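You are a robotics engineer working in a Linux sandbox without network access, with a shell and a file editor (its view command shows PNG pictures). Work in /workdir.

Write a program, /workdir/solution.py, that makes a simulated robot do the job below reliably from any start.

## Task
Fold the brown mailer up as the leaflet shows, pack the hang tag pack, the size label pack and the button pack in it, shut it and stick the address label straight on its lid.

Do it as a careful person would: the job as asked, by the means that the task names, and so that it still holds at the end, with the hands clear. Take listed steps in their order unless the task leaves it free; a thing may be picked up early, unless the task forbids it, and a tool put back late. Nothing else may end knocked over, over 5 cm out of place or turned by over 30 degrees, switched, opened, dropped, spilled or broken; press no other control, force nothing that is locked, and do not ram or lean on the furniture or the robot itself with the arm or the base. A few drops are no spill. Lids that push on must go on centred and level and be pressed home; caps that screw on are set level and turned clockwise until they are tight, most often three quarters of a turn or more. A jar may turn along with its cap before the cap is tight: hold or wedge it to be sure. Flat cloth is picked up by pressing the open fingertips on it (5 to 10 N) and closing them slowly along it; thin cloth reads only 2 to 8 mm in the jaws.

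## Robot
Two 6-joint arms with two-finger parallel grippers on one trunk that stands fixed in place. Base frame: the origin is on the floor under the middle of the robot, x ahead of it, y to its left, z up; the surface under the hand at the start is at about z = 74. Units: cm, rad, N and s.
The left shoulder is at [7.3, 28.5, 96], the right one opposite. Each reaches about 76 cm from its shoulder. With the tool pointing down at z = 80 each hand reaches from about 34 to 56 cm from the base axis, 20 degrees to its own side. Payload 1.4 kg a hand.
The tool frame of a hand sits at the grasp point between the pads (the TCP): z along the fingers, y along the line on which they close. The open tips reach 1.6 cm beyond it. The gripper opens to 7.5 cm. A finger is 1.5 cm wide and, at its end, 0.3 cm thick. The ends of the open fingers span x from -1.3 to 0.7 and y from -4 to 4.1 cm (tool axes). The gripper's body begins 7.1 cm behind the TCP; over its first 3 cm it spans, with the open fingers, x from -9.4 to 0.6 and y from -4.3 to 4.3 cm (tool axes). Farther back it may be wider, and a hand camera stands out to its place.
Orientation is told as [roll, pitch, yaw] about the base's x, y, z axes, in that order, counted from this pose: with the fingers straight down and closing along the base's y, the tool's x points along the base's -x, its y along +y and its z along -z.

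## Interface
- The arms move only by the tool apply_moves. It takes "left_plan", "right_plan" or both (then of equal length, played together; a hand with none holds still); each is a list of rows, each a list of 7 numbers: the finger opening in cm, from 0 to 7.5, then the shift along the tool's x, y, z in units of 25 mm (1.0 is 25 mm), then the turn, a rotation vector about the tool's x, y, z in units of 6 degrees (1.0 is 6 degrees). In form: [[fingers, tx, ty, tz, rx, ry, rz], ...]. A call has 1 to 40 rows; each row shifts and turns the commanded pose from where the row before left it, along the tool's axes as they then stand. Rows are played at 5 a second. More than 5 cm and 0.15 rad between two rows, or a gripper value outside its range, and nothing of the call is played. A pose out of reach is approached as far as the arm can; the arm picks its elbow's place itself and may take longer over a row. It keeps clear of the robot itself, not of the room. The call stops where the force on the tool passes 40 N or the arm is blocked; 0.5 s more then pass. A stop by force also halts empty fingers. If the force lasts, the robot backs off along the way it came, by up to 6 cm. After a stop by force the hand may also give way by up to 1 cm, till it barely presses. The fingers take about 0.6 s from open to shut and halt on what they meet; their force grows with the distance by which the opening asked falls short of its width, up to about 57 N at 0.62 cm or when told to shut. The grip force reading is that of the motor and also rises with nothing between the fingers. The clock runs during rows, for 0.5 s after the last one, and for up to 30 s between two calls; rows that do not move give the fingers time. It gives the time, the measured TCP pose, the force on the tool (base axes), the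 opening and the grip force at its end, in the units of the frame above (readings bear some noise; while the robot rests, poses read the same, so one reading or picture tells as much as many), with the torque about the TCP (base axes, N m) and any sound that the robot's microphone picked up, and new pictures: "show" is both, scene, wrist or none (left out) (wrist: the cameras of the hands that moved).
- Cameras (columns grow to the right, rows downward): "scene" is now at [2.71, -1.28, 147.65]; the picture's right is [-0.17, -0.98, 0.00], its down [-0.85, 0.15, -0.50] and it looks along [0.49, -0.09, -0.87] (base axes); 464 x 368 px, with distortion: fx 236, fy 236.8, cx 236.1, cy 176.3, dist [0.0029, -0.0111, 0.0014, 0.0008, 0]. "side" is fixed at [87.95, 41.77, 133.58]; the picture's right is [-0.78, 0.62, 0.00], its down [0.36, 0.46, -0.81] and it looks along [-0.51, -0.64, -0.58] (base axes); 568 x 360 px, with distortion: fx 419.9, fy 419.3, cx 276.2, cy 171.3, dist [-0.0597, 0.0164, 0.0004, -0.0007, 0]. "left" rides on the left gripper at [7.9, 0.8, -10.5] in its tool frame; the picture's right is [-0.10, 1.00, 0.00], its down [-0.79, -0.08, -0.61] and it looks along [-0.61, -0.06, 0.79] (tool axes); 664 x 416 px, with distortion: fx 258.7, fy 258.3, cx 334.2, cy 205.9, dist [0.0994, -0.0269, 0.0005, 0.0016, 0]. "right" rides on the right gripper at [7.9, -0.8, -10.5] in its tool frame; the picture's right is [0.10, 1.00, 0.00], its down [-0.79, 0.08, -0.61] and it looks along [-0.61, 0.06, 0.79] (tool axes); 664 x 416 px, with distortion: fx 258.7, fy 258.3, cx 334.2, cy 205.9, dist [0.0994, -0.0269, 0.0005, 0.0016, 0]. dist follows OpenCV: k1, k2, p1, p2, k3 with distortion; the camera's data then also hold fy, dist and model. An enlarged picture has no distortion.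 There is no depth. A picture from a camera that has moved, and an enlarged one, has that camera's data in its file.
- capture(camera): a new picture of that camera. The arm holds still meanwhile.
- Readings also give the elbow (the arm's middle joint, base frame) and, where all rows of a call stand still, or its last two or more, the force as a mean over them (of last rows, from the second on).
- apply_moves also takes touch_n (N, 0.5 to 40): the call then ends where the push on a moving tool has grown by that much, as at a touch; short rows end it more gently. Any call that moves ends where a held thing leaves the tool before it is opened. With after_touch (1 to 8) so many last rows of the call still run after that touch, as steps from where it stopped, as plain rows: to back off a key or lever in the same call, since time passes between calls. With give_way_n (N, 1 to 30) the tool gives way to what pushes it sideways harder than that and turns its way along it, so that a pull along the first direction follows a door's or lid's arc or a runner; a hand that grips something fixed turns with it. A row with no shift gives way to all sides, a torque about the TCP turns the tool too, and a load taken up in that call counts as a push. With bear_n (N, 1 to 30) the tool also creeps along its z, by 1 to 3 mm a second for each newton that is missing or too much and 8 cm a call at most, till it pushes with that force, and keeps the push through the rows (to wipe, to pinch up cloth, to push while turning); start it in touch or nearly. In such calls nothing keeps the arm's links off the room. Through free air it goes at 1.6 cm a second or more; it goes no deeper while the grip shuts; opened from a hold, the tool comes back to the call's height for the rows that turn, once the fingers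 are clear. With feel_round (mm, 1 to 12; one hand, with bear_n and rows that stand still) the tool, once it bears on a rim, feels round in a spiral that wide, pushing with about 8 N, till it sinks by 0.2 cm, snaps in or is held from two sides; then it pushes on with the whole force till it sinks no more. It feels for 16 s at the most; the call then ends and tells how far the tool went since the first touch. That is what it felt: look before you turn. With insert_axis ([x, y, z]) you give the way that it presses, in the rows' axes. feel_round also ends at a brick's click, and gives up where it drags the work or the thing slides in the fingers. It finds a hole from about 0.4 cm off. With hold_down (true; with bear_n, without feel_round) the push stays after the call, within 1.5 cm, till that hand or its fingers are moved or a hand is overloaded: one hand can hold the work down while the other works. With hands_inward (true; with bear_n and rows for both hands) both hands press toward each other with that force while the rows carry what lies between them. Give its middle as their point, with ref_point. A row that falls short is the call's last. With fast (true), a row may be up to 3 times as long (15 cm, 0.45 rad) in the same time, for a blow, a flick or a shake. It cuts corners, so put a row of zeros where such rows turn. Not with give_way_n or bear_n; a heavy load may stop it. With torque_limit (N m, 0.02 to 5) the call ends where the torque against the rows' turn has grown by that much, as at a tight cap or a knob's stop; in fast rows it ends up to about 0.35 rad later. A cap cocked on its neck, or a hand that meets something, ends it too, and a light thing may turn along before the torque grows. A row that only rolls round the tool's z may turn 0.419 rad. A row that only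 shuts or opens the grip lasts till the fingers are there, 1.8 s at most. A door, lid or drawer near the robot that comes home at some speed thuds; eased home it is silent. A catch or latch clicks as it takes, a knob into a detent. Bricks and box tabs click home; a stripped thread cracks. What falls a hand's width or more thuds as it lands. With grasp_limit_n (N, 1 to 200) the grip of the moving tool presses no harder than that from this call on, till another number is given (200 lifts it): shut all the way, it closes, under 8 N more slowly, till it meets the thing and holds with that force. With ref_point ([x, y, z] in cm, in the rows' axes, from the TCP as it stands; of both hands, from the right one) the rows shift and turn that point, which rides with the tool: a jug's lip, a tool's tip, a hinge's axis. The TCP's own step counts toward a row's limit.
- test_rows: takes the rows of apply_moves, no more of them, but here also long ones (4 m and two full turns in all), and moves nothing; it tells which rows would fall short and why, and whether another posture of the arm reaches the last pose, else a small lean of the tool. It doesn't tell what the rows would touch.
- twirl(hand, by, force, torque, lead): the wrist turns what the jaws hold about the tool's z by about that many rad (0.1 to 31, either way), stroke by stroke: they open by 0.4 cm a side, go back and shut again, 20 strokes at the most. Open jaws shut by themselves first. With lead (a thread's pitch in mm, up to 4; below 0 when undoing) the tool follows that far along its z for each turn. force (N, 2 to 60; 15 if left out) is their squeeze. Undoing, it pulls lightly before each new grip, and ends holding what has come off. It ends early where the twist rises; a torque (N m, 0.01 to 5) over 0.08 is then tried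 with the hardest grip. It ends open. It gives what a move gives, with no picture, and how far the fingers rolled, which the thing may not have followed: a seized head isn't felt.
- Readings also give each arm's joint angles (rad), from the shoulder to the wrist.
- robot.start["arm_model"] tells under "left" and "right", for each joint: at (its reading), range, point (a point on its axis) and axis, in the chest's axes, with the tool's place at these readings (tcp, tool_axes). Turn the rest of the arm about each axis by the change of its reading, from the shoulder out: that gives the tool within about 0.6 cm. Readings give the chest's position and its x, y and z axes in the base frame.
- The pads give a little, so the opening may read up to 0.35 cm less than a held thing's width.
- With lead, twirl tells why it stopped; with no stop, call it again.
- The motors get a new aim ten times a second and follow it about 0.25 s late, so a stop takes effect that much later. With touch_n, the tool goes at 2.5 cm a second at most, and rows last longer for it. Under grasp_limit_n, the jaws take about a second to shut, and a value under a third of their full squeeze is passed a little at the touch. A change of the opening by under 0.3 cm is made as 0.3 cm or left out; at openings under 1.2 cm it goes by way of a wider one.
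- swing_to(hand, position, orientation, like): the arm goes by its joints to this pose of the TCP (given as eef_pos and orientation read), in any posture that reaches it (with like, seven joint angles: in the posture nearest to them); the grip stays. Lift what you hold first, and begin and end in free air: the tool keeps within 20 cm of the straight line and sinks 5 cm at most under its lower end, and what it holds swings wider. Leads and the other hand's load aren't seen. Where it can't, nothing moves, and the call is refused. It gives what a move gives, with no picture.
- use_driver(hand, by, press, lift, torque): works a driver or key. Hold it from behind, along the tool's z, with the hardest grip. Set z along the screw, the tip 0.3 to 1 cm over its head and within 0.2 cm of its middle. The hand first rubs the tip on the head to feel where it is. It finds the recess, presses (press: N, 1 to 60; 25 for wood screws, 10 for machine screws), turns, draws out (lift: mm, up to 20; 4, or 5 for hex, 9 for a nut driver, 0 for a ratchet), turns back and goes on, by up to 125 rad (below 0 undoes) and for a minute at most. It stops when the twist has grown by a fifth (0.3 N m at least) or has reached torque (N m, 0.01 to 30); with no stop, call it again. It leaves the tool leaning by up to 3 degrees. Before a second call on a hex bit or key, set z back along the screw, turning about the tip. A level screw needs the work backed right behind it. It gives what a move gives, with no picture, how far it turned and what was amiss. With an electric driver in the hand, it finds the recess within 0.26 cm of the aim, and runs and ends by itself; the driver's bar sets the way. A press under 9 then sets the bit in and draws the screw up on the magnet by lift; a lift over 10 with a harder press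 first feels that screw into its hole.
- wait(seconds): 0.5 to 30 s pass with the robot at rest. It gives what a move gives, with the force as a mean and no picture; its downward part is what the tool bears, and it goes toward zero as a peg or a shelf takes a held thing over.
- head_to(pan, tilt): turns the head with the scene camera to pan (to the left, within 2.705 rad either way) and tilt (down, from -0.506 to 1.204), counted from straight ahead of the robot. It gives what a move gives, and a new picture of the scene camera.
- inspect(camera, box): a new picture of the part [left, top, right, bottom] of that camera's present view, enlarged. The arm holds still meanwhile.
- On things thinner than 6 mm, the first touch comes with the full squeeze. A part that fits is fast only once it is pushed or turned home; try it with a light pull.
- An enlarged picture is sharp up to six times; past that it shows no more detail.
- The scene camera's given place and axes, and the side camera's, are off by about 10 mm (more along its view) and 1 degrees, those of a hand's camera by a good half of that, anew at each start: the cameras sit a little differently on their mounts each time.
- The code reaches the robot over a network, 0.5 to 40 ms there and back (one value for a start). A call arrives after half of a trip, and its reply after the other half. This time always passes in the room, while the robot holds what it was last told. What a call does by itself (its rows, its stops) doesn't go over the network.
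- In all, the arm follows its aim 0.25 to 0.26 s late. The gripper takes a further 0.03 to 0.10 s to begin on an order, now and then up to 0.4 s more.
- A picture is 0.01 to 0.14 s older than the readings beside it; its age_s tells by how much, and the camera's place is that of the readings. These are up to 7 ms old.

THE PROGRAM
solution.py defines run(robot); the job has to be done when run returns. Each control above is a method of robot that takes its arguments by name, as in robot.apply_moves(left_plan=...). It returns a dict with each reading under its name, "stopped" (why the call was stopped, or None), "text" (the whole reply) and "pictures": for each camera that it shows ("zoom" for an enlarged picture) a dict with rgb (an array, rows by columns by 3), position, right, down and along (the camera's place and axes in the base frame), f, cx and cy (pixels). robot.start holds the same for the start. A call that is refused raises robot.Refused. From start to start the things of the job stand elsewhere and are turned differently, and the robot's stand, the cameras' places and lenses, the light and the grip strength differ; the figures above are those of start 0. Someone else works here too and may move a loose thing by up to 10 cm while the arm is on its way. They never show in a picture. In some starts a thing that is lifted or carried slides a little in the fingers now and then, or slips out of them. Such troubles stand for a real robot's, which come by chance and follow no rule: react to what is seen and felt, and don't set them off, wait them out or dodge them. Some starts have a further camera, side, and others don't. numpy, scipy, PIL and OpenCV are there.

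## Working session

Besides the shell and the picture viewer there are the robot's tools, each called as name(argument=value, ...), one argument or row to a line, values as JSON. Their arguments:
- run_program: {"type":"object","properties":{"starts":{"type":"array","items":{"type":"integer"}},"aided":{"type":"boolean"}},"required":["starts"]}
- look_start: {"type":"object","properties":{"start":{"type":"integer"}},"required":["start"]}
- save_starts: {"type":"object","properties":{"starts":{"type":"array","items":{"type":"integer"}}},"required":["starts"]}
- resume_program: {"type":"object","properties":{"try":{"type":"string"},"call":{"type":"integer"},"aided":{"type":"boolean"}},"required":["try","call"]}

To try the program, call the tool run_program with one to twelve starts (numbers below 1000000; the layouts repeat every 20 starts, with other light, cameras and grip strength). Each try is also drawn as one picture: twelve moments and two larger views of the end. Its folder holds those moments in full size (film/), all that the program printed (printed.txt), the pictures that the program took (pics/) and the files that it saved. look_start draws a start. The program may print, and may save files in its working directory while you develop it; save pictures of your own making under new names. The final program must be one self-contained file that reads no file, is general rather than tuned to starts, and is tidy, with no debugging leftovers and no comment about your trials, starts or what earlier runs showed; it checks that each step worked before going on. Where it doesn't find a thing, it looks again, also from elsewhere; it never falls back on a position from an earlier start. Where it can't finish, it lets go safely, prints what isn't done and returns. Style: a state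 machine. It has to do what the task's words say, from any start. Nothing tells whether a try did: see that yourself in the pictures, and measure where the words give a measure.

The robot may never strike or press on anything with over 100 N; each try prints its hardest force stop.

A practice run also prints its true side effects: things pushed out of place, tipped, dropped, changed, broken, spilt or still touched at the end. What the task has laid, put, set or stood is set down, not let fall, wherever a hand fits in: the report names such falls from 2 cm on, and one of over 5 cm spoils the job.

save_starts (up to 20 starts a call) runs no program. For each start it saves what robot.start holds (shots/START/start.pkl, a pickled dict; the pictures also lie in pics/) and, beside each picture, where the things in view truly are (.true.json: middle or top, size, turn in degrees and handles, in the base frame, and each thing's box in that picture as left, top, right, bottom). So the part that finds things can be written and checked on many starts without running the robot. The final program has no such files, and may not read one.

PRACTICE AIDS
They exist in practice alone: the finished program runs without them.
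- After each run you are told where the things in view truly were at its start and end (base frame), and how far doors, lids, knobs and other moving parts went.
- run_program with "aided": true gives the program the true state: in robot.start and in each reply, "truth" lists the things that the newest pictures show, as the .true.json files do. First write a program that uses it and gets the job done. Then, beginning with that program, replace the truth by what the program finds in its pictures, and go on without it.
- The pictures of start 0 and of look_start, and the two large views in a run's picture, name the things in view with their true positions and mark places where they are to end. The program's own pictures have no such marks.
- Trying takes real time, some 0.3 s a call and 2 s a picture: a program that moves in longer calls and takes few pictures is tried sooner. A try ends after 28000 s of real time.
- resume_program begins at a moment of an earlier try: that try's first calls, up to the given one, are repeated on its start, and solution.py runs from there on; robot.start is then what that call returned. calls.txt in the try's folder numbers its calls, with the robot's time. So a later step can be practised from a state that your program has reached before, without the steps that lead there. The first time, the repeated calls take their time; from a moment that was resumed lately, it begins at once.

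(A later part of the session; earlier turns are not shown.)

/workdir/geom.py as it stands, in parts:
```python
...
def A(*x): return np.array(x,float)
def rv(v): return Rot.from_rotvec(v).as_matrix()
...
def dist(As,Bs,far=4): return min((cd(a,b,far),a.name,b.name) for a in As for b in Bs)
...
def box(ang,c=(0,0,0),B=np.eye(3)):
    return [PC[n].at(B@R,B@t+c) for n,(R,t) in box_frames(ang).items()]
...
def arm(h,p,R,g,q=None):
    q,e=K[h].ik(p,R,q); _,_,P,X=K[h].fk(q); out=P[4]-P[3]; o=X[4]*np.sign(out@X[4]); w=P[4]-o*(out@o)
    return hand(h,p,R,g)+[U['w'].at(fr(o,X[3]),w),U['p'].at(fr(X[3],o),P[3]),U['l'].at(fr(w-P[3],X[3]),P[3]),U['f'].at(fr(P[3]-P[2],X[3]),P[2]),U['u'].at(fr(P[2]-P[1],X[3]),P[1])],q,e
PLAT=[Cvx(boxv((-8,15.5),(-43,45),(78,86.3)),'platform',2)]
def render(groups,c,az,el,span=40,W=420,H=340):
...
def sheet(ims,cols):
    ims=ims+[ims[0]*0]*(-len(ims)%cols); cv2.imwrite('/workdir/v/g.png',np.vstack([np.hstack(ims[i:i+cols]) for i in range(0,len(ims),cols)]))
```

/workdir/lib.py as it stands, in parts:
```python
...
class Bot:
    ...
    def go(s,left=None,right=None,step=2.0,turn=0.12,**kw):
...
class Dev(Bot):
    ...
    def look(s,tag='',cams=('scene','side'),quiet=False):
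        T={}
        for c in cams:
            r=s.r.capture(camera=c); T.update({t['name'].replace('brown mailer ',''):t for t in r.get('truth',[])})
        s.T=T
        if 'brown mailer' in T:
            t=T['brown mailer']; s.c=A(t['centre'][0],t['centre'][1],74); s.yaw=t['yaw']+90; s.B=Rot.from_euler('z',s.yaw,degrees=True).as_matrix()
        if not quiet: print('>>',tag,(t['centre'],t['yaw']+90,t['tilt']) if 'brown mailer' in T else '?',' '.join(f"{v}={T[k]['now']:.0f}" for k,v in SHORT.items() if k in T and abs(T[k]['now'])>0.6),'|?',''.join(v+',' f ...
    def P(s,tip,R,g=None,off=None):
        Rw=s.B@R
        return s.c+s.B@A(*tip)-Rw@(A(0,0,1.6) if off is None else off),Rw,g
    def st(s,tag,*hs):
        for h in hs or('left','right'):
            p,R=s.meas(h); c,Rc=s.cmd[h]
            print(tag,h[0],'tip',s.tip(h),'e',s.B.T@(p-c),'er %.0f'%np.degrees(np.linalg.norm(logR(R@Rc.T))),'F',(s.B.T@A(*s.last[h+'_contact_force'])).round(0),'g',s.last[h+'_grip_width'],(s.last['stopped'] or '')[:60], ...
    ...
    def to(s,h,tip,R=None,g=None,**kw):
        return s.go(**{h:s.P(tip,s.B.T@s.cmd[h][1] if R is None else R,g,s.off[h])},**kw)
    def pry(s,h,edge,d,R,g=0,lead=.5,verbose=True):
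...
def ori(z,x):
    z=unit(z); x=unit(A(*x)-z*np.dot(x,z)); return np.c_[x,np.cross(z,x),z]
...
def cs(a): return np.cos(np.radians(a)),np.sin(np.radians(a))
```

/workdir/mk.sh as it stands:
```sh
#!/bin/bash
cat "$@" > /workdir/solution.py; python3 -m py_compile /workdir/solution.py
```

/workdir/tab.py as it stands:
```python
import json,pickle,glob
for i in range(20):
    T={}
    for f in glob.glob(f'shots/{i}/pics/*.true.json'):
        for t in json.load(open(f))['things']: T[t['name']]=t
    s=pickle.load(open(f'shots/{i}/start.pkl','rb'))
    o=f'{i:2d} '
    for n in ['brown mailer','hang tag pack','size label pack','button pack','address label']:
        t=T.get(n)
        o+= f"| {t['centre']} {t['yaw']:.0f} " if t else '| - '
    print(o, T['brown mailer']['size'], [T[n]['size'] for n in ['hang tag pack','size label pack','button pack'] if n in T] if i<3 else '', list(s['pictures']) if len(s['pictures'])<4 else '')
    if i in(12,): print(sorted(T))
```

```bash
cd /workdir && cat geom.py kin.py e3.py e4.py mon.py; python3 tab.py
```

```text
import numpy as np, cv2, pickle
from scipy.spatial import ConvexHull
from scipy.spatial.transform import Rotation as Rot
from kin import Kin
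def A(*x): return np.array(x,float)
def rv(v): return Rot.from_rotvec(v).as_matrix()
def mir(p): return p+[(u,-v) for u,v in p[::-1]]
PANELS={'base':(None,None,None,mir([(-5.67,8.83),(5.67,8.83)])),
 'F':('base',(-5.67,0),(0,1),mir([(-11.85,8.5),(-5.67,8.5)])),
 'B':('base',(5.67,0),(0,-1),mir([(5.67,8.5),(11.97,8.5)])),
 'lid':('B',(11.97,0),(0,-1),mir([(11.97,7.66),(22.95,7.66)])),
 'tk':('lid',(22.95,0),(0,-1),mir([(22.95,7.25),(26.2,7.25),(27.2,6.9),(28.1,6.),(28.45,5.)]))}
for n,s in(('l',1),('r',-1)):
    f=lambda p:[(u,s*v) for u,v in p]
    PANELS[n+'fe']=('F',(0,s*8.5),(s,0),f([(-6,8.5),(-6,13.55),(-10.1,13.55),(-11.6,11.2),(-11.7,8.5)]))
    PANELS[n+'be']=('B',(0,s*8.5),(s,0),f([(6,8.5),(6,13.55),(10.1,13.55),(11.6,11.2),(11.7,8.5)]))
    PANELS[n+'o']=('base',(0,s*8.83),(s,0),f([(-5.75,8.83),(-5.75,15.14),(5.75,15.14),(5.75,8.83)]))
    PANELS[n+'t']=(n+'o',(0,s*15.14),(s,0),f([(-5.5,15.14),(-5.5,15.81),(5.5,15.81),(5.5,15.14)]))
    PANELS[n+'i']=(n+'t',(0,s*15.81),(s,0),f([(-5.3,15.81),(-5.3,21.9),(5.3,21.9),(5.3,15.81)]))
    PANELS[n+'w']=('lid',(0,s*7.66),(s,0),f([(12.1,7.66),(12.6,9.4),(13.3,10.4),(15,12),(16.7,12.95),(20.3,12.95),(22.25,7.66)]))
def box_frames(ang):
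    F={}
    for n,(par,pt,ax,_) in PANELS.items():
        if par is None: F[n]=(np.eye(3),np.zeros(3)); continue
        R=rv(A(*ax,0)*np.radians(ang.get(n,0))); p=A(*pt,.15); Rp,tp=F[par]
        F[n]=(Rp@R,tp+Rp@(p-R@p))
    return F
class Cvx:
    def __init__(s,V,name='',ds=.6):
        s.name=name; V=np.array(V,float); h=ConvexHull(V); s.V=V; s.T=h.simplices; s.E=h.equations; S=[V]
        for t in V[h.simplices]:
            n=int(max(np.linalg.norm(t-np.roll(t,1,0),axis=1))/ds)+1; i,j=np.triu_indices(n+1); w=np.c_[i,j-i,n-j]/n; S.append(w@t)
        S=np.vstack(S); s.S=S[np.unique(np.round(S/(ds*.5)),axis=0,return_index=True)[1]]
    def at(s,R,t):
        o=object.__new__(Cvx); o.name=s.name; o.T=s.T; o.V=s.V@R.T+t; o.S=s.S@R.T+t; n=s.E[:,:3]@R.T; o.E=np.c_[n,s.E[:,3]-n@t]; return o
def cd(a,b,far=4):
    gap=np.linalg.norm(np.maximum(0,np.maximum(a.V.min(0)-b.V.max(0),b.V.min(0)-a.V.max(0))))
    if gap>far: return gap
    f=lambda a,b:(a.S@b.E[:,:3].T+b.E[:,3]).max(1).min()
    x,y=f(a,b),f(b,a)
    if min(x,y)<=0: return min(x,y)
    from scipy.spatial import cKDTree
    return max(gap,min(x,y),cKDTree(a.S).query(b.S)[0].min()-.25)
def dist(As,Bs,far=4): return min((cd(a,b,far),a.name,b.name) for a in As for b in Bs)
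def boxv(x,y,z): return [(a,b,c) for a in x for b in y for c in z]
def cyl(p,q,r,n=10):
    p,q=A(*p),A(*q); z=(q-p)/np.linalg.norm(q-p); x=np.cross(z,(.3,.5,.81)); x/=np.linalg.norm(x); y=np.cross(z,x)
    return [e+r*(x*np.cos(t)+y*np.sin(t)) for e in(p,q) for t in np.arange(n)*2*np.pi/n]
PC={n:Cvx([(u,v,z) for u,v in P[3] for z in(0,.3)],n,.5) for n,P in PANELS.items()}
def box(ang,c=(0,0,0),B=np.eye(3)):
    return [PC[n].at(B@R,B@t+c) for n,(R,t) in box_frames(ang).items()]
FING={}
for s in(1,-1):
    FING[s]=[Cvx([(x,s*y,z) for z,xs,ys in((1.6,(-.55,.65),(0,.24)),(-1.2,(-3,.65),(0,.75))) for x in xs for y in ys],'tip',.3),
      Cvx([(x,s*y,z) for z,xs,ys in((-1.2,(-3,.65),(0,.75)),(-4.5,(-6.2,.65),(.3,2.15)),(-5.7,(-7.5,.65),(.4,2.7))) for x in xs for y in ys],'fin'),
      Cvx(boxv((-9.4,.65),(s*.4,s*2.7),(-6.9,-5.7)),'mount')]
BODY=[Cvx(boxv((-9.2,.6),(-4.4,4.4),(-8.9,-6.9)),'body',1),Cvx(cyl((-4.3,0,-8.9),(-4.3,0,-15),3),'motor',1),Cvx(boxv((-9.3,-7.3),(-1.7,1.7),(-11,-9)),'conn',1)]
CAM={h:[Cvx([A(8.6,s*.85,-11.6)+rv((0,-.65,0))@v for v in np.array(boxv(*[(-1.1,1.1)]*3))],'cam'),Cvx(cyl((-1.3,0,-11.8),(8,s*.85,-11.8),.5,4),'stalk')] for h,s in(('left',1),('right',-1))}
def hand(h,p,R,g):
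    return [f.at(R,p+R[:,1]*s*g/2) for s in(1,-1) for f in FING[s]]+[b.at(R,p) for b in BODY+CAM[h]]
_S=pickle.load(open('/workdir/shots/12/start.pkl','rb')); K={h:Kin(_S['arm_model'][h]) for h in('left','right')}
U={'w':Cvx(cyl((0,0,-3),(0,0,9.5),3.),'wrist5',1.2),'p':Cvx(cyl((0,0,-4),(0,0,4),3.5),'wrist4',1.2),'l':Cvx(boxv((-3,3),(-3.3,3.3),(0,7.4)),'link4',1.2),'f':Cvx(cyl((0,0,0),(0,0,25),3.4),'fore',1.5),'u':Cvx(cyl((0,0,0),(0,0,26),3.6),'upper',1.5)}
def fr(z,y):
    z=z/np.linalg.norm(z); y=y-z*(y@z); y/=np.linalg.norm(y); return np.c_[np.cross(y,z),y,z]
def arm(h,p,R,g,q=None):
    q,e=K[h].ik(p,R,q); _,_,P,X=K[h].fk(q); out=P[4]-P[3]; o=X[4]*np.sign(out@X[4]); w=P[4]-o*(out@o)
    return hand(h,p,R,g)+[U['w'].at(fr(o,X[3]),w),U['p'].at(fr(X[3],o),P[3]),U['l'].at(fr(w-P[3],X[3]),P[3]),U['f'].at(fr(P[3]-P[2],X[3]),P[2]),U['u'].at(fr(P[2]-P[1],X[3]),P[1])],q,e
PLAT=[Cvx(boxv((-8,15.5),(-43,45),(78,86.3)),'platform',2)]
def render(groups,c,az,el,span=40,W=420,H=340):
    az,el=np.radians([az,el]); f=-A(np.cos(el)*np.cos(az),np.cos(el)*np.sin(az),np.sin(el)); r=A(-np.sin(az),np.cos(az),0); d=np.cross(f,r)
    im=np.full((H,W,3),235,np.uint8); Z=np.full((H,W),1e9); yy,xx=np.mgrid[:H,:W]; k=W/span
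    for parts,col in groups:
        for o in parts:
            P=(o.V-c)@np.c_[r,d,f]*k+(W/2,H/2,0)
            for t,e in zip(o.T,o.E):
                if e[:3]@f>-1e-3: continue
                T=P[t]; x0,y0=np.maximum(0,np.floor(T[:,:2].min(0))).astype(int); x1,y1=np.minimum((W,H),np.ceil(T[:,:2].max(0))+1).astype(int)
                if x1<=x0 or y1<=y0: continue
                M=np.c_[T[:,:2],np.ones(3)]
                if abs(np.linalg.det(M))<1e-3: continue
                w=np.stack([xx[y0:y1,x0:x1],yy[y0:y1,x0:x1],np.ones((y1-y0,x1-x0))],-1)@np.linalg.inv(M); z=w@T[:,2]; m=(w.min(-1)>-.01)&(z<Z[y0:y1,x0:x1])
                Z[y0:y1,x0:x1][m]=z[m]; im[y0:y1,x0:x1][m]=A(*col)*(.45+.55*abs(e[:3]@(-f*.7+(0.2,0.1,.45)))).clip(0,1)
    return im
def scene(ang,c,L=None,R=None,B=np.eye(3)):
    g=[(box(ang,c,B),(90,150,215))]
    if L: g.append((arm('left',*L)[0],(230,150,110)))
    if R: g.append((arm('right',*R)[0],(120,200,120)))
    return g
def sheet(ims,cols):
    ims=ims+[ims[0]*0]*(-len(ims)%cols); cv2.imwrite('/workdir/v/g.png',np.vstack([np.hstack(ims[i:i+cols]) for i in range(0,len(ims),cols)]))
import numpy as np
from scipy.spatial.transform import Rotation as Rot
class Kin:
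    def __init__(s,m,chest=(0,0,96)):
        ix=[0,1,3,4,5,6]
        s.at=np.array(m['at'])[ix]; s.lim=np.array(m['range'])[ix]; s.pt=np.array(m['point'])[ix]+chest
        s.ax=np.array(m['axis'])[ix]; s.ax/=np.linalg.norm(s.ax,axis=1)[:,None]
        s.p=np.array(m['tcp'])+chest; s.R=Rot.from_matrix(np.array(m['tool_axes']).T).as_matrix()
    def fk(s,q):
        R=np.eye(3); t=np.zeros(3); P=[]; X=[]
        Rs=Rot.from_rotvec(s.ax*(q-s.at)[:,None]).as_matrix()
        for i in range(6):
            P.append(R@s.pt[i]+t); X.append(R@s.ax[i]); Rn=R@Rs[i]; t=P[-1]-Rn@s.pt[i]; R=Rn
        return R@s.p+t,R@s.R,np.array(P),np.array(X)
    def ik(s,p,R,q=None):
        q=s.at.copy() if q is None else q.copy()
        for _ in range(60):
            a,B,P,X=s.fk(q); e=np.r_[p-a,20*Rot.from_matrix(R@B.T).as_rotvec()]
            if np.linalg.norm(e)<.01: break
            J=np.r_[np.cross(X,a-P).T,20*X.T]; dq=np.linalg.solve(J.T@J+1*np.eye(6),J.T@e)
            q=np.clip(q+dq/max(1,np.abs(dq).max()/.4),*s.lim.T)
        return q,np.linalg.norm(e)
def run(robot):
    b=Dev(robot); b.look('start',quiet=True)
    RL=lean(-60,25,110); RR=lean(0,15,-90); v=-2.6
    b.go(left=b.P((-1,-2.6,6),RL,0),right=b.P((-13,v,5),RR,0))
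    b.to('left',(-1,-2.6,-2.5),step=1); b.off['right']=A(0,-.22,1.6); b.st('hold')
    def arc(a,r,n=0):
        c,s=cs(a); return A(-5.67-r*c-n*s,v,.15+r*s-n*c)
    for k in range(3):
        c=b.pry('right',(-11.85,v,0),(1,0,0),RR,lead=.65); r=-c[0]-5.67
        b.go(right=[b.P(arc(a,r),RR,0,b.off['right']) for a in range(3,20,3)]); b.st(18,'right'); b.look(cams=['scene'])
        if b.T['front wall']['now']>5: break
    else: return
    b.go(right=[b.P(arc(a,r),RR,0,b.off['right']) for a in range(21,52,3)]); b.st('50','right'); b.look(cams=['scene'])
    b.to('right',arc(50,8)); b.look('rel',cams=['scene'])
    b.to('right',(-14,v,1),lean(0,45,-90))
    for a in(60,90,110,130,150):
        b.go(right=[b.P(arc(x,5,.15),lean(0,45,-90),0,b.off['right']) for x in range(20,a+1,10)]); b.st(a,'right'); b.look(a,['scene'])
        b.go(right=[b.P(arc(x,5,.15),lean(0,45,-90),0,b.off['right']) for x in range(a,19,-10)]); b.look('rel',['scene'])
    robot.wait(seconds=10); b.look('later');  b.st('hold','left')
def run(robot):
    b=Dev(robot); b.look('start',quiet=True)
    rng=np.random.default_rng(0); out=[]
    def row(p0,R0_,p,R,g): return [float(g),*map(float,R0_.T@(p-p0)/2.5),*map(float,np.degrees(logR(R0_.T@R))/6)]
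    b.go(left=((32,24,92),rpy(0,0,0),0),right=((32,-24,92),rpy(0,0,0),0))
    for k in range(260):
        T={}
        for h,sg in(('left',1),('right',-1)):
            R=lean(rng.uniform(-30,130)*-sg,rng.uniform(0,45),180-sg*rng.uniform(-40,100)); p=A(rng.uniform(27,40),sg*rng.uniform(-4,0),rng.uniform(79,86))
            n=20; rows=[row(*b.cmd[h],p+(0,sg*20,0),R,0)]+[row(p,R,p-(0,sg*1.,0),R,0)]*n
            T[h]=(p,R,rows)
        try: t=robot.test_rows(left_plan=T['left'][2],right_plan=T['right'][2])['text']
        except robot.Refused as e: t='REF '+str(e)
        out.append((T['left'][:2],T['right'][:2],t))
        if k<4: print(t)
    pickle.dump(out,open('probe.pkl','wb'))
import sys,glob,cv2,numpy as np
# mon.py run pattern cols width [i j k...]
d=sorted(glob.glob(f'/workdir/runs/{sys.argv[1]}*'))[-1]; f=sorted(sum([glob.glob(f'{d}/pics/*{p}*.png') for p in sys.argv[2].split(',')],[]))
cols=int(sys.argv[3]); W=int(sys.argv[4])
if len(sys.argv)>5: f=eval('f['+sys.argv[5]+']') if ':' in sys.argv[5] else [f[int(i)] for i in sys.argv[5:]]
ims=[]
for x in f:
    i=cv2.imread(x); H=int(W*0.66); k=min(W/i.shape[1],H/i.shape[0]); i=cv2.resize(i,None,fx=k,fy=k,interpolation=cv2.INTER_AREA if k<1 else cv2.INTER_CUBIC)
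    i=(255*(i/255.)**0.75).astype(np.uint8)
    o=np.zeros((H,W,3),np.uint8); o[:i.shape[0],:i.shape[1]]=i[:H,:W]; cv2.putText(o,x.split('/')[-1][:-4],(3,14),0,.5,(0,0,255),1); ims.append(o)
ims+=[ims[0]*0]*(-len(ims)%cols)
cv2.imwrite('/workdir/v/m.png',np.vstack([np.hstack(ims[r:r+cols]) for r in range(0,len(ims),cols)])); print(d,len(f))
 0 | [36.6, -10.0, 74.1] -100 | [48.3, -44.8, 74.8] -17 | [51.9, -33.3, 74.8] 96 | [41.6, -34.4, 74.8] -129 | [55.2, 16.0, 81.5] -66  [17.6, 11.3, 0.3] [[9.0, 4.5, 1.7], [8.0, 4.5, 1.7], [7.0, 4.2, 1.7]] 
 1 | [36.6, 4.3, 74.1] -87 | [54.5, -18.2, 74.8] 172 | [40.6, -36.2, 74.8] -42 | [58.3, -32.1, 74.8] 170 | [49.5, 27.3, 81.5] -107  [17.6, 11.3, 0.3] [[9.0, 4.5, 1.7], [8.0, 4.5, 1.7], [7.0, 4.2, 1.7]] 
 2 | [25.5, -2.3, 74.1] -96 | [39.0, -32.9, 74.8] 47 | [52.4, -30.7, 74.8] -74 | [24.0, -33.9, 74.8] -62 | [46.4, 27.2, 81.5] -109  [17.6, 11.3, 0.3] [[9.0, 4.5, 1.7], [8.0, 4.5, 1.7], [7.0, 4.2, 1.7]] 
 3 | [34.1, -11.2, 74.1] -82 | [38.6, -40.7, 74.8] 157 | [51.0, -29.2, 74.8] -43 | [22.4, -32.6, 74.8] -121 | [43.8, 24.6, 81.5] -97  [17.6, 11.3, 0.3]  
 4 | [38.0, -3.7, 74.1] -127 | [46.7, -35.3, 74.8] -75 | [64.9, -29.2, 74.8] 131 | [36.4, -32.3, 74.8] -118 | [52.1, 21.1, 81.5] -96  [17.6, 11.3, 0.3]  
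 5 | [33.2, 3.2, 74.1] -105 | [57.9, -18.5, 74.8] -118 | [41.3, -28.3, 74.8] 16 | [28.8, -24.4, 74.8] 23 | [46.8, 27.4, 81.5] -67  [17.6, 11.3, 0.3]  
 6 | [42.5, 4.9, 74.1] -91 | [53.8, -18.3, 74.8] -93 | [64.3, -17.3, 74.8] 109 | [42.9, -37.3, 74.8] -13 | [51.5, 26.0, 81.5] -100  [17.6, 11.3, 0.3]  
 7 | [44.1, 2.3, 74.1] -88 | [51.4, -30.1, 74.8] -30 | [59.5, -17.1, 74.8] -83 | [31.9, -20.0, 74.8] 162 | [60.1, 31.6, 81.5] -116  [17.6, 11.3, 0.3]  
 8 | [39.3, 2.0, 74.1] -83 | [46.1, -33.8, 74.8] -62 | [57.6, -24.2, 74.8] -120 | [67.1, -19.1, 74.8] 32 | [51.5, 24.6, 81.5] -96  [17.6, 11.3, 0.3]  
 9 | [39.2, 0.7, 74.1] -84 | [48.7, -31.8, 74.8] 155 | [55.3, -17.5, 74.8] -117 | [30.2, -20.9, 74.8] -93 | [50.1, 25.4, 81.5] -56  [17.6, 11.3, 0.3]  
10 | [38.8, 2.1, 74.1] -89 | [52.0, -21.9, 74.8] 55 | [52.2, -33.2, 74.8] 134 | [34.8, -28.5, 74.8] -106 | [56.8, 24.7, 81.5] -63  [17.6, 11.3, 0.3]  
11 | [51.0, -2.3, 74.1] 30 | [46.2, -30.6, 74.8] -24 | [64.8, -24.6, 74.8] -66 | [31.5, -25.2, 74.8] 102 | [58.3, 26.5, 81.5] -90  [17.6, 11.3, 0.3]  
12 | [43.3, 2.2, 74.1] -95 | [50.1, -26.4, 74.8] -69 | [59.8, -18.9, 74.8] 42 | [30.1, -30.5, 74.8] -67 | [50.5, 25.9, 81.5] -54  [17.6, 11.3, 0.3]  
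['address label', 'brown mailer', 'brown mailer front wall', 'brown mailer inside', 'brown mailer left inner wall', 'brown mailer right back ear', 'brown mailer right front ear', 'brown mailer right inner wall', 'brown mailer right outer wall', 'brown mailer right wall top', 'button pack', 'hang tag pack', 'label feeder', 'shirt tray', 'size label pack', 'yellow t-shirt']
13 | [26.7, 4.0, 74.1] -95 | [29.6, -31.1, 74.8] 45 | [52.3, -17.0, 74.8] 117 | [38.4, -19.0, 74.8] 73 | [50.3, 24.2, 81.5] -60  [17.6, 11.3, 0.3]  
14 | [41.5, -3.3, 74.1] -79 | [57.6, -28.7, 74.8] -165 | [74.4, -24.7, 74.8] 171 | [37.8, -33.5, 74.8] 111 | [54.2, 25.5, 81.5] -53  [17.6, 11.3, 0.3]  
15 | [31.3, -1.1, 74.1] -94 | [40.5, -29.0, 74.8] -95 | [49.7, -23.5, 74.8] 9 | [56.5, -35.0, 74.8] 73 | [52.9, 27.6, 81.5] -66  [17.6, 11.3, 0.3]  
16 | [38.9, 0.1, 74.1] -74 | [60.8, -13.8, 74.8] -13 | [53.7, -36.6, 74.8] -85 | [36.2, -25.5, 74.8] -64 | [54.8, 28.9, 81.5] -74  [17.6, 11.3, 0.3]  
17 | [25.3, 1.1, 74.1] -89 | [59.2, -18.5, 74.8] -172 | [46.0, -37.0, 74.8] 10 | [42.9, -21.6, 74.8] 34 | [49.9, 25.8, 81.5] -75  [17.6, 11.3, 0.3]  
18 | [33.7, 3.9, 74.1] -97 | [46.3, -34.6, 74.8] 18 | [53.3, -19.7, 74.8] -31 | [35.5, -38.2, 74.8] -109 | [50.9, 26.5, 81.5] -91  [17.6, 11.3, 0.3]  
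19 | [34.7, -0.9, 74.1] -70 | [54.9, -34.7, 74.8] 83 | [45.6, -31.8, 74.8] 4 | [55.1, -15.5, 74.8] 143 | [49.0, 27.0, 81.5] -93  [17.6, 11.3, 0.3]  
```

View /workdir/v/a.png

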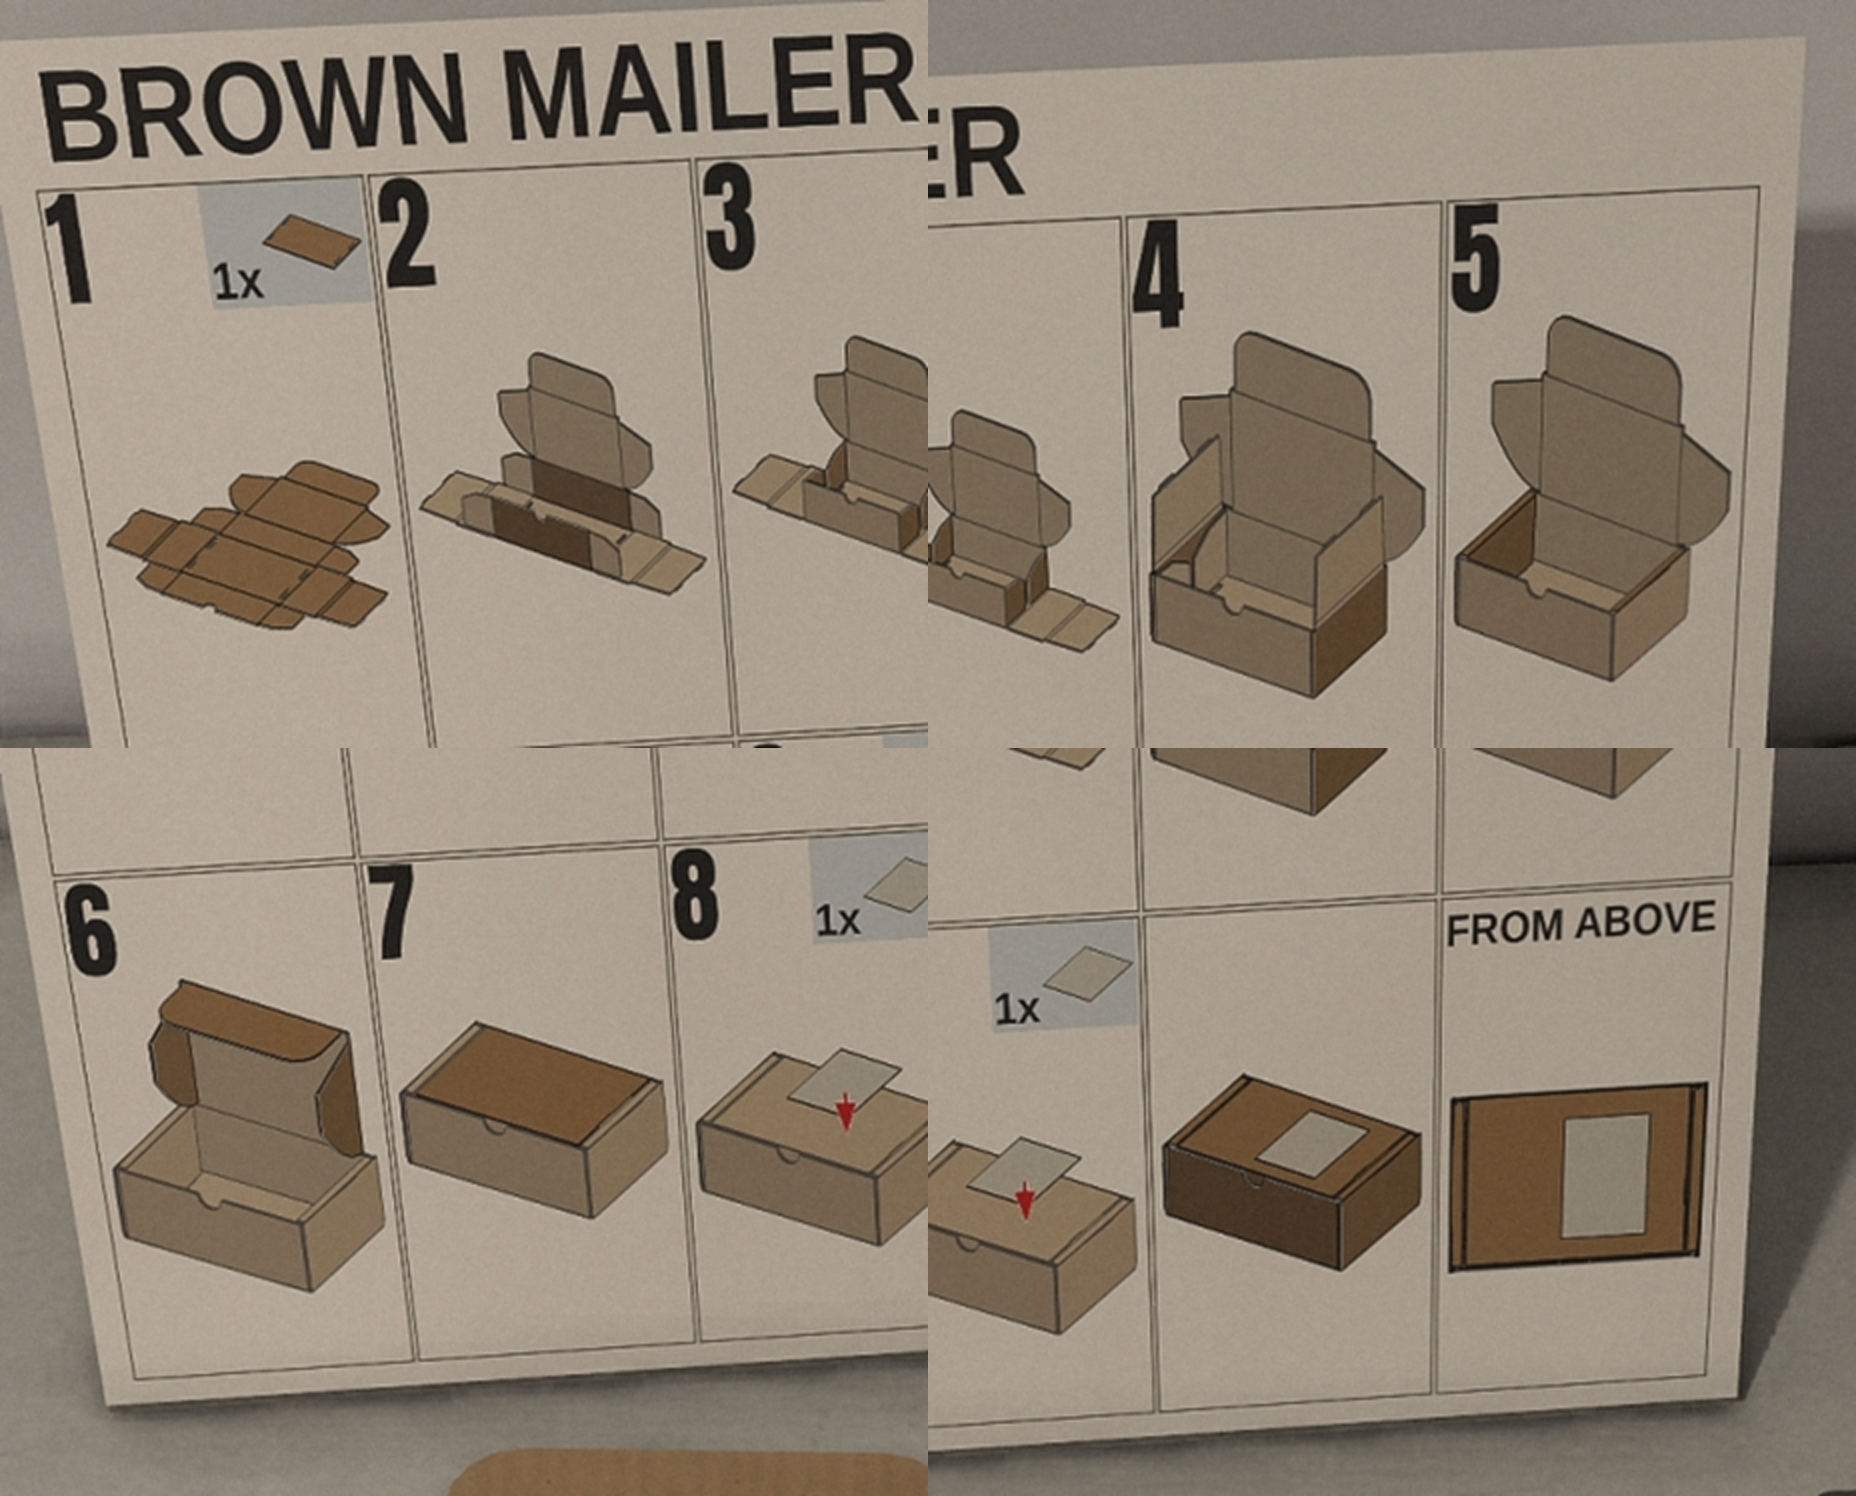

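View /workdir/start0/pics/000_scene.png

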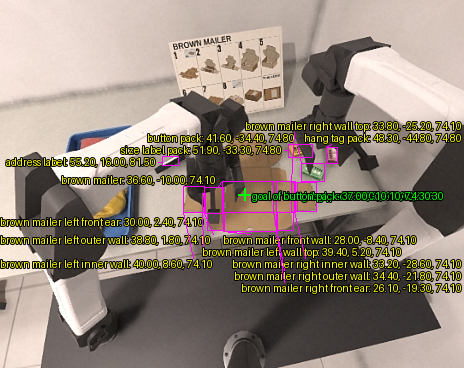

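View /workdir/start0/pics/000_side.png

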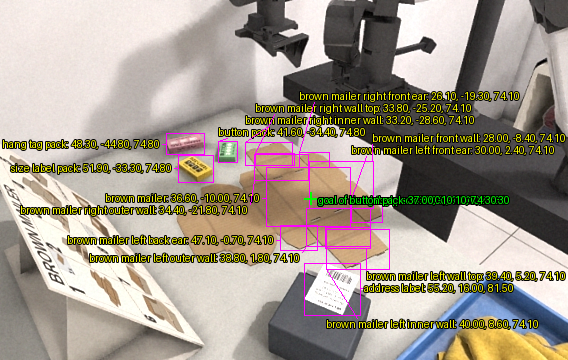

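```bash
cd /workdir && cat >> lib.py <<'E'
def Rx(a): return rv(A(np.radians(a),0,0))
def Ry(a): return rv(A(0,np.radians(a),0))
def Rz(a): return rv(A(0,0,np.radians(a)))
def dn(cam): return ori((0,0,-1),(*cs(cam),0))
def fwd(a): return Ry(-a)   # tip leads toward +u
def lft(a): return Rx(a)    # tip leads toward +v
E
cat > chk.py <<'E'
from geom import *
import geom
from lib import *
def chk(tag,ang,L=None,R=None,c=(39,0,74),yaw=0,ims=None,views=((200,25),(270,10)),skip=()):
    c=A(*c); B=Rz(yaw); bx=box(ang,c,B); o=tag; P={}; g=[(bx,(90,150,215))]
    for h,T,col in(('left',L,(230,150,110)),('right',R,(120,200,120))):
        if T is None: continue
        tip,Rr,gg=T; Rw=B@Rr; P[h],q,e=arm(h,c+B@A(*tip)-Rw@A(0,0,1.6),Rw,gg); g.append((P[h],col))
        m=np.minimum(q-K[h].lim[:,0],K[h].lim[:,1]-q); d=dist([p for p in P[h] if p.name!='tip'],[b for b in bx if b.name not in skip])
        zt=min(p.V[:,2].min() for p in P[h] if p.name not in('tip','fin'))-74
        o+=f' | {h[0]} ik{e:.1f} j{m.argmin()}:{m.min():.2f} box{d[0]:.1f}({d[1]},{d[2]}) pl{dist(P[h],PLAT)[0]:.1f} z{zt:.1f}'
    if len(P)==2: d=dist(P['left'],P['right']); o+=f' | LR {d[0]:.1f}({d[1]},{d[2]})'
    print(o)
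    if ims is not None:
        for az,el in views: ims.append(render(g,c+(0,0,10),az,el,span=55))
E
cat > t.py <<'E'
from chk import *
ims=[]
def arc(a,r,v): c,s=cs(a); return A(-5.67-r*c,v,.15+r*s)
for lat in (15,30):
  for a in(0,60,110,135):
    chk(f'{lat} {a}',{'F':a},((1,3,.3),lft(-35)@dn(90),5),(arc(a,6.2,-4),fwd(15)@lft(lat)@dn(270),0),ims=ims if (lat,a)==(30,110) else None)
sheet(ims,2)
E
python3 t.py
```

```text
15 0 | l ik0.0 j4:1.02 box1.9(fin,base) pl7.4 z4.8 | r ik0.0 j2:0.72 box2.2(fin,F) pl4.1 z6.1 | LR 4.2(link4,wrist5)
15 60 | l ik0.0 j4:1.02 box1.9(fin,base) pl7.4 z4.8 | r ik0.0 j2:0.85 box2.3(fin,F) pl7.2 z11.5 | LR 4.1(fin,mount)
15 110 | l ik0.0 j4:1.02 box-0.5(fin,F) pl7.4 z4.8 | r ik0.0 j2:1.01 box2.2(fin,F) pl8.3 z11.9 | LR 0.0(mount,fin)
15 135 | l ik0.0 j4:1.02 box-0.5(fin,F) pl7.4 z4.8 | r ik0.0 j2:1.07 box2.2(fin,F) pl8.0 z10.5 | LR -0.7(mount,fin)
30 0 | l ik0.0 j4:1.02 box1.9(fin,base) pl7.4 z4.8 | r ik0.0 j2:0.49 box1.8(fin,F) pl3.8 z5.2 | LR 4.8(mount,wrist5)
30 60 | l ik0.0 j4:1.02 box1.9(fin,base) pl7.4 z4.8 | r ik0.0 j2:0.63 box1.8(fin,F) pl6.9 z10.6 | LR 4.1(fin,fin)
30 110 | l ik0.0 j4:1.02 box-0.5(fin,F) pl7.4 z4.8 | r ik0.0 j2:0.80 box1.8(fin,F) pl8.6 z11.1 | LR 1.5(mount,fin)
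30 135 | l ik0.0 j4:1.02 box-0.5(fin,F) pl7.4 z4.8 | r ik0.0 j2:0.87 box1.7(fin,F) pl8.3 z9.6 | LR 1.0(mount,fin)
```

View /workdir/v/g.png

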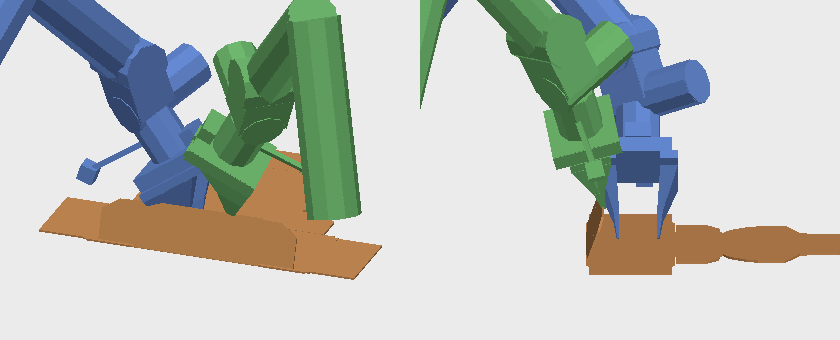

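```bash
cd /workdir && cat > e3.py <<'E'
def run(robot):
    b=Dev(robot); b.look('start',quiet=True)
    RL=lft(-35)@dn(90); RR=fwd(15)@lft(25)@dn(270); v=-5
    b.go(left=b.P((0,16,14),RL,4),right=b.P((-12,-16,14),RR,0))
    b.go(left=b.P((2,3,5),RL,4),right=b.P((-13,v,5),RR,0))
    b.to('left',(2,3,-1.8),step=1); b.off['right']=A(.55,-.22,1.6); b.st('hold')
    def arc(a,r,n=0):
        c,s=cs(a); return A(-5.67-r*c-n*s,v,.15+r*s-n*c)
    for k in range(3):
        c=b.pry('right',(-11.85,v,0),(1,0,0),RR,lead=.65); r=-c[0]-5.67
        b.go(right=[b.P(arc(a,r),RR,0,b.off['right']) for a in range(3,20,3)]); b.st(18,'right'); b.look(cams=['scene'])
        if b.T['front wall']['now']>5: break
    else: return
    b.go(right=[b.P(arc(a,r),RR,0,b.off['right']) for a in range(21,62,3)]); b.st('60','right'); b.look(cams=['scene'])
    b.to('right',arc(60,8)); b.look('rel',cams=['scene'])
    R2=fwd(30)@lft(25)@dn(270)
    b.to('right',(-14,v,6),R2); b.to('right',(-13,v,2.5)); b.to('right',(-9,v,3)); b.look('push',['scene'])
    for a in(90,110,125):
        b.go(right=[b.P(arc(x,5,.15),R2,0,b.off['right']) for x in range(60,a+1,5)]); b.st(a,'right'); b.look(a,['scene'])
        b.go(right=[b.P(arc(x,5,.15),R2,0,b.off['right']) for x in range(a,49,-10)]); b.look('rel',['scene'])
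    robot.wait(seconds=10); b.look('later');  b.st('hold','left')
    robot.wait(seconds=30); b.look('later')
E
./mk.sh lib.py e3.py
```

```text
(no output)
```

run_program(
  starts=[9],
  aided=true,
)

```text
start 9: the program ran to its end; ended at 52 s after 59 calls; force stops 0; side effects: parcel is still touched; picture: runs/017_start9/film.png
truly, at the start (base frame, cm): brown mailer middle [39.2, 0.7, 74.1], turned -84.0 degrees; hang tag pack middle [48.7, -31.8, 74.8], turned 155.0 degrees; brown mailer inside top [39.6, 0.7, 74.3], turned -84.0 degrees; size label pack middle [55.3, -17.5, 74.8], turned -117.0 degrees; button pack middle [30.2, -20.9, 74.8], turned -93.0 degrees; address label middle [50.1, 25.4, 81.5], turned -56.0 degrees; brown mailer left front ear middle [29.4, 10.7, 74.1], turned to -0.0 degrees (shut 90.0, open 0.0); brown mailer left outer wall middle [37.9, 12.6, 74.1], turned to -0.0 degrees (shut 90.0, open 0.0); brown mailer left wall top middle [37.5, 16.1, 74.1], turned to 0.0 degrees (shut 90.0, open 0.0); brown mailer right inner wall middle [41.2, -18.1, 74.1], turned to 0.0 degrees (shut 90.0, open 0.0); brown mailer front wall middle [30.4, -0.2, 74.1], turned to 0.0 degrees (shut 90.0, open 0.0); brown mailer left inner wall middle [37.1, 19.5, 74.1], turned to 0.0 degrees (shut 90.0, open 0.0); brown mailer right front ear middle [31.7, -11.2, 74.1], turned to -0.0 degrees (shut 90.0, open 0.0); brown mailer right wall top middle [40.8, -14.7, 74.1], turned to 0.0 degrees (shut 90.0, open 0.0); brown mailer right outer wall middle [40.4, -11.2, 74.1], turned to -0.0 degrees (shut 90.0, open 0.0); brown mailer left back ear middle [46.6, 12.5, 74.1], turned to 0.0 degrees (shut 90.0, open 0.0)
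truly, at the end (base frame, cm): brown mailer middle [39.9, 0.2, 74.1], turned -83.0 degrees; hang tag pack middle [48.7, -31.8, 74.8], turned 155.0 degrees; brown mailer inside top [40.3, 0.2, 74.3], turned -83.0 degrees; size label pack middle [55.3, -17.5, 74.8], turned -117.0 degrees; button pack middle [30.2, -20.9, 74.8], turned -93.0 degrees; address label middle [50.1, 25.4, 81.5], turned -56.0 degrees; brown mailer front wall middle [31.2, -0.9, 74.2], turned to -0.0 degrees (shut 90.0, open 0.0); brown mailer left outer wall middle [38.4, 12.1, 74.2], turned to 0.0 degrees (shut 90.0, open 0.0); brown mailer right front ear middle [32.6, -11.8, 74.2], turned to -0.0 degrees (shut 90.0, open 0.0); brown mailer back wall middle [48.6, 1.3, 74.1], turned to 0.0 degrees (shut 90.0, open 0.0); brown mailer left back ear middle [47.1, 12.2, 74.2], turned to 0.1 degrees (shut 90.0, open 0.0); brown mailer left wall top middle [38.0, 15.6, 74.2], turned to -0.0 degrees (shut 90.0, open 0.0); brown mailer left front ear middle [29.9, 10.0, 74.2], turned to 0.0 degrees (shut 90.0, open 0.0); brown mailer left inner wall middle [37.6, 19.0, 74.2], turned to -0.0 degrees (shut 90.0, open 0.0); brown mailer right outer wall middle [41.3, -11.7, 74.2], turned to 0.1 degrees (shut 90.0, open 0.0); brown mailer left lid wing middle [56.0, 12.3, 74.2], turned to 0.0 degrees (shut 90.0, open 0.0)
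truly, parts that move: brown mailer left front ear turns from 90 (shut) to 0 (open) degrees: -0 at the start, -0 to -0 on the way, 0 at the end; brown mailer left outer wall turns from 90 (shut) to 0 (open) degrees: -0 at the start, -0 to -0 on the way, 0 at the end; brown mailer left wall top turns from 90 (shut) to 0 (open) degrees: 0 at the start, 0 to 0 on the way, -0 at the end; brown mailer right inner wall turns from 90 (shut) to 0 (open) degrees: 0 at the start, 0 to 0 on the way, 0 at the end; brown mailer front wall turns from 90 (shut) to 0 (open) degrees: 0 at the start, 0 to 0 on the way, -0 at the end; brown mailer left inner wall turns from 90 (shut) to 0 (open) degrees: 0 at the start, 0 to 0 on the way, -0 at the end; brown mailer right front ear turns from 90 (shut) to 0 (open) degrees: -0 at the start, -0 to -0 on the way, -0 at the end; brown mailer right wall top turns from 90 (shut) to 0 (open) degrees: 0 at the start, 0 to 0 on the way, 0 at the end
hold l tip [2.19 2.59 1.58] e [ 0.19 -0.38  3.36] er 1 F [-5.  6. 20.] g 3.94  
hold r tip [-12.8   -5.61   4.58] e [-0.06 -0.11 -0.25] er 0 F [-1. -0. -0.] g 0.0  
z0 -0.38 0.25) (0.75,-0.02|0.85,0.34) (0.88,0.04|0.92,0.37)
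18 r tip [-9.94 -5.14  1.33] e [-0.1  -0.14 -0.17] er 0 F [-0.  0. -1.] g 0.0  
>>  ([39.6, 0.4, 74.1], 7.0, 0)  |? 
z0 -0.36 0.37) (0.56,-0.03|0.84,0.44) (0.62,0.03|0.98,0.48)
18 r tip [-10.19  -5.03   1.33] e [-0.16 -0.02 -0.23] er 0 F [-1. -1. -2.] g 0.0  
>>  ([39.8, 0.2, 74.1], 7.0, 0)  |? 
z0 -0.33 .09) (0.68,0.10|0.52,-0.12) (0.70,0.10|0.70,-0.15)
18 r tip [-10.3   -4.99   1.4 ] e [-0.08  0.01 -0.23] er 0 F [-0.  0. -1.] g 0.0  
>>  ([39.9, 0.2, 74.1], 7.0, 0)  |?
```

View /workdir/runs/017_start9/film.png

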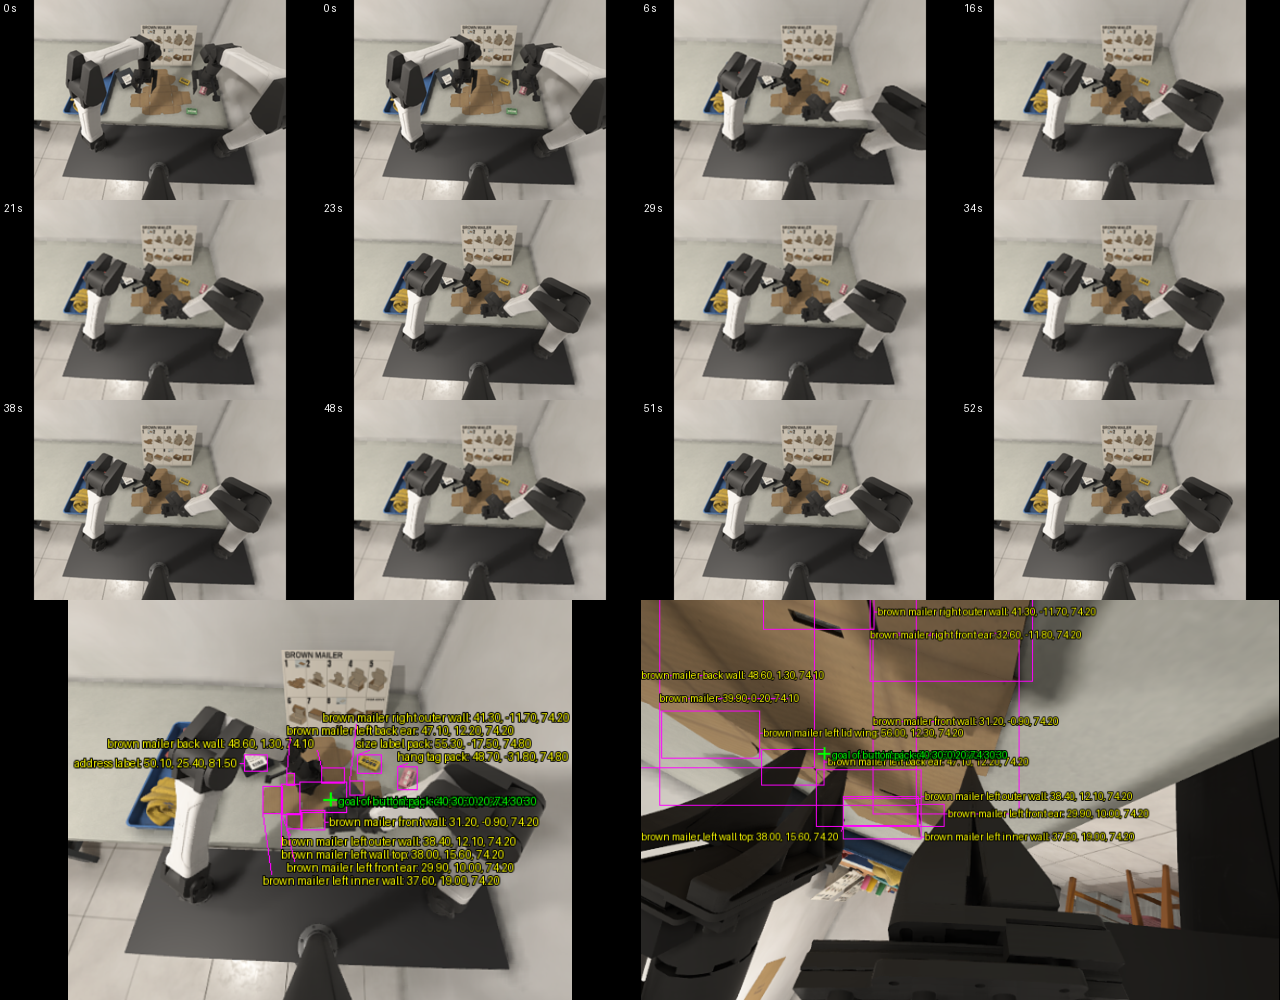

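```bash
cd /workdir && python3 - <<'E'
import json,glob
for s in range(20):
    T={}
    for f in glob.glob(f'shots/{s}/*.true.json')+glob.glob(f'shots/{s}/pics/*.true.json'):
        for t in json.load(open(f)): T[t['name']]=t
    print(s,{k:v for k,v in T.get('label feeder',{}).items() if k in('centre','yaw','size')},T['address label']['centre'],T['address label']['yaw'],{k:v for k,v in T.get('shirt tray',{}).items() if k in('centre','yaw','size')})
E
ls runs/017_start9 runs/017_start9/pics | head -30
```

```text
runs/017_start9:
calls.txt
film
film.png
pics
printed.txt
solution.py

runs/017_start9/pics:
000_left.json
000_left.png
000_right.json
000_right.png
000_scene.json
000_scene.png
000_side.json
000_side.png
001_scene.json
001_scene.png
002_side.json
002_side.png
028_scene.json
028_scene.png
048_scene.json
048_scene.png
067_scene.json
067_scene.pngTraceback (most recent call last):
  File "<stdin>", line 5, in <module>
TypeError: string indices must be integers, not 'str'
```

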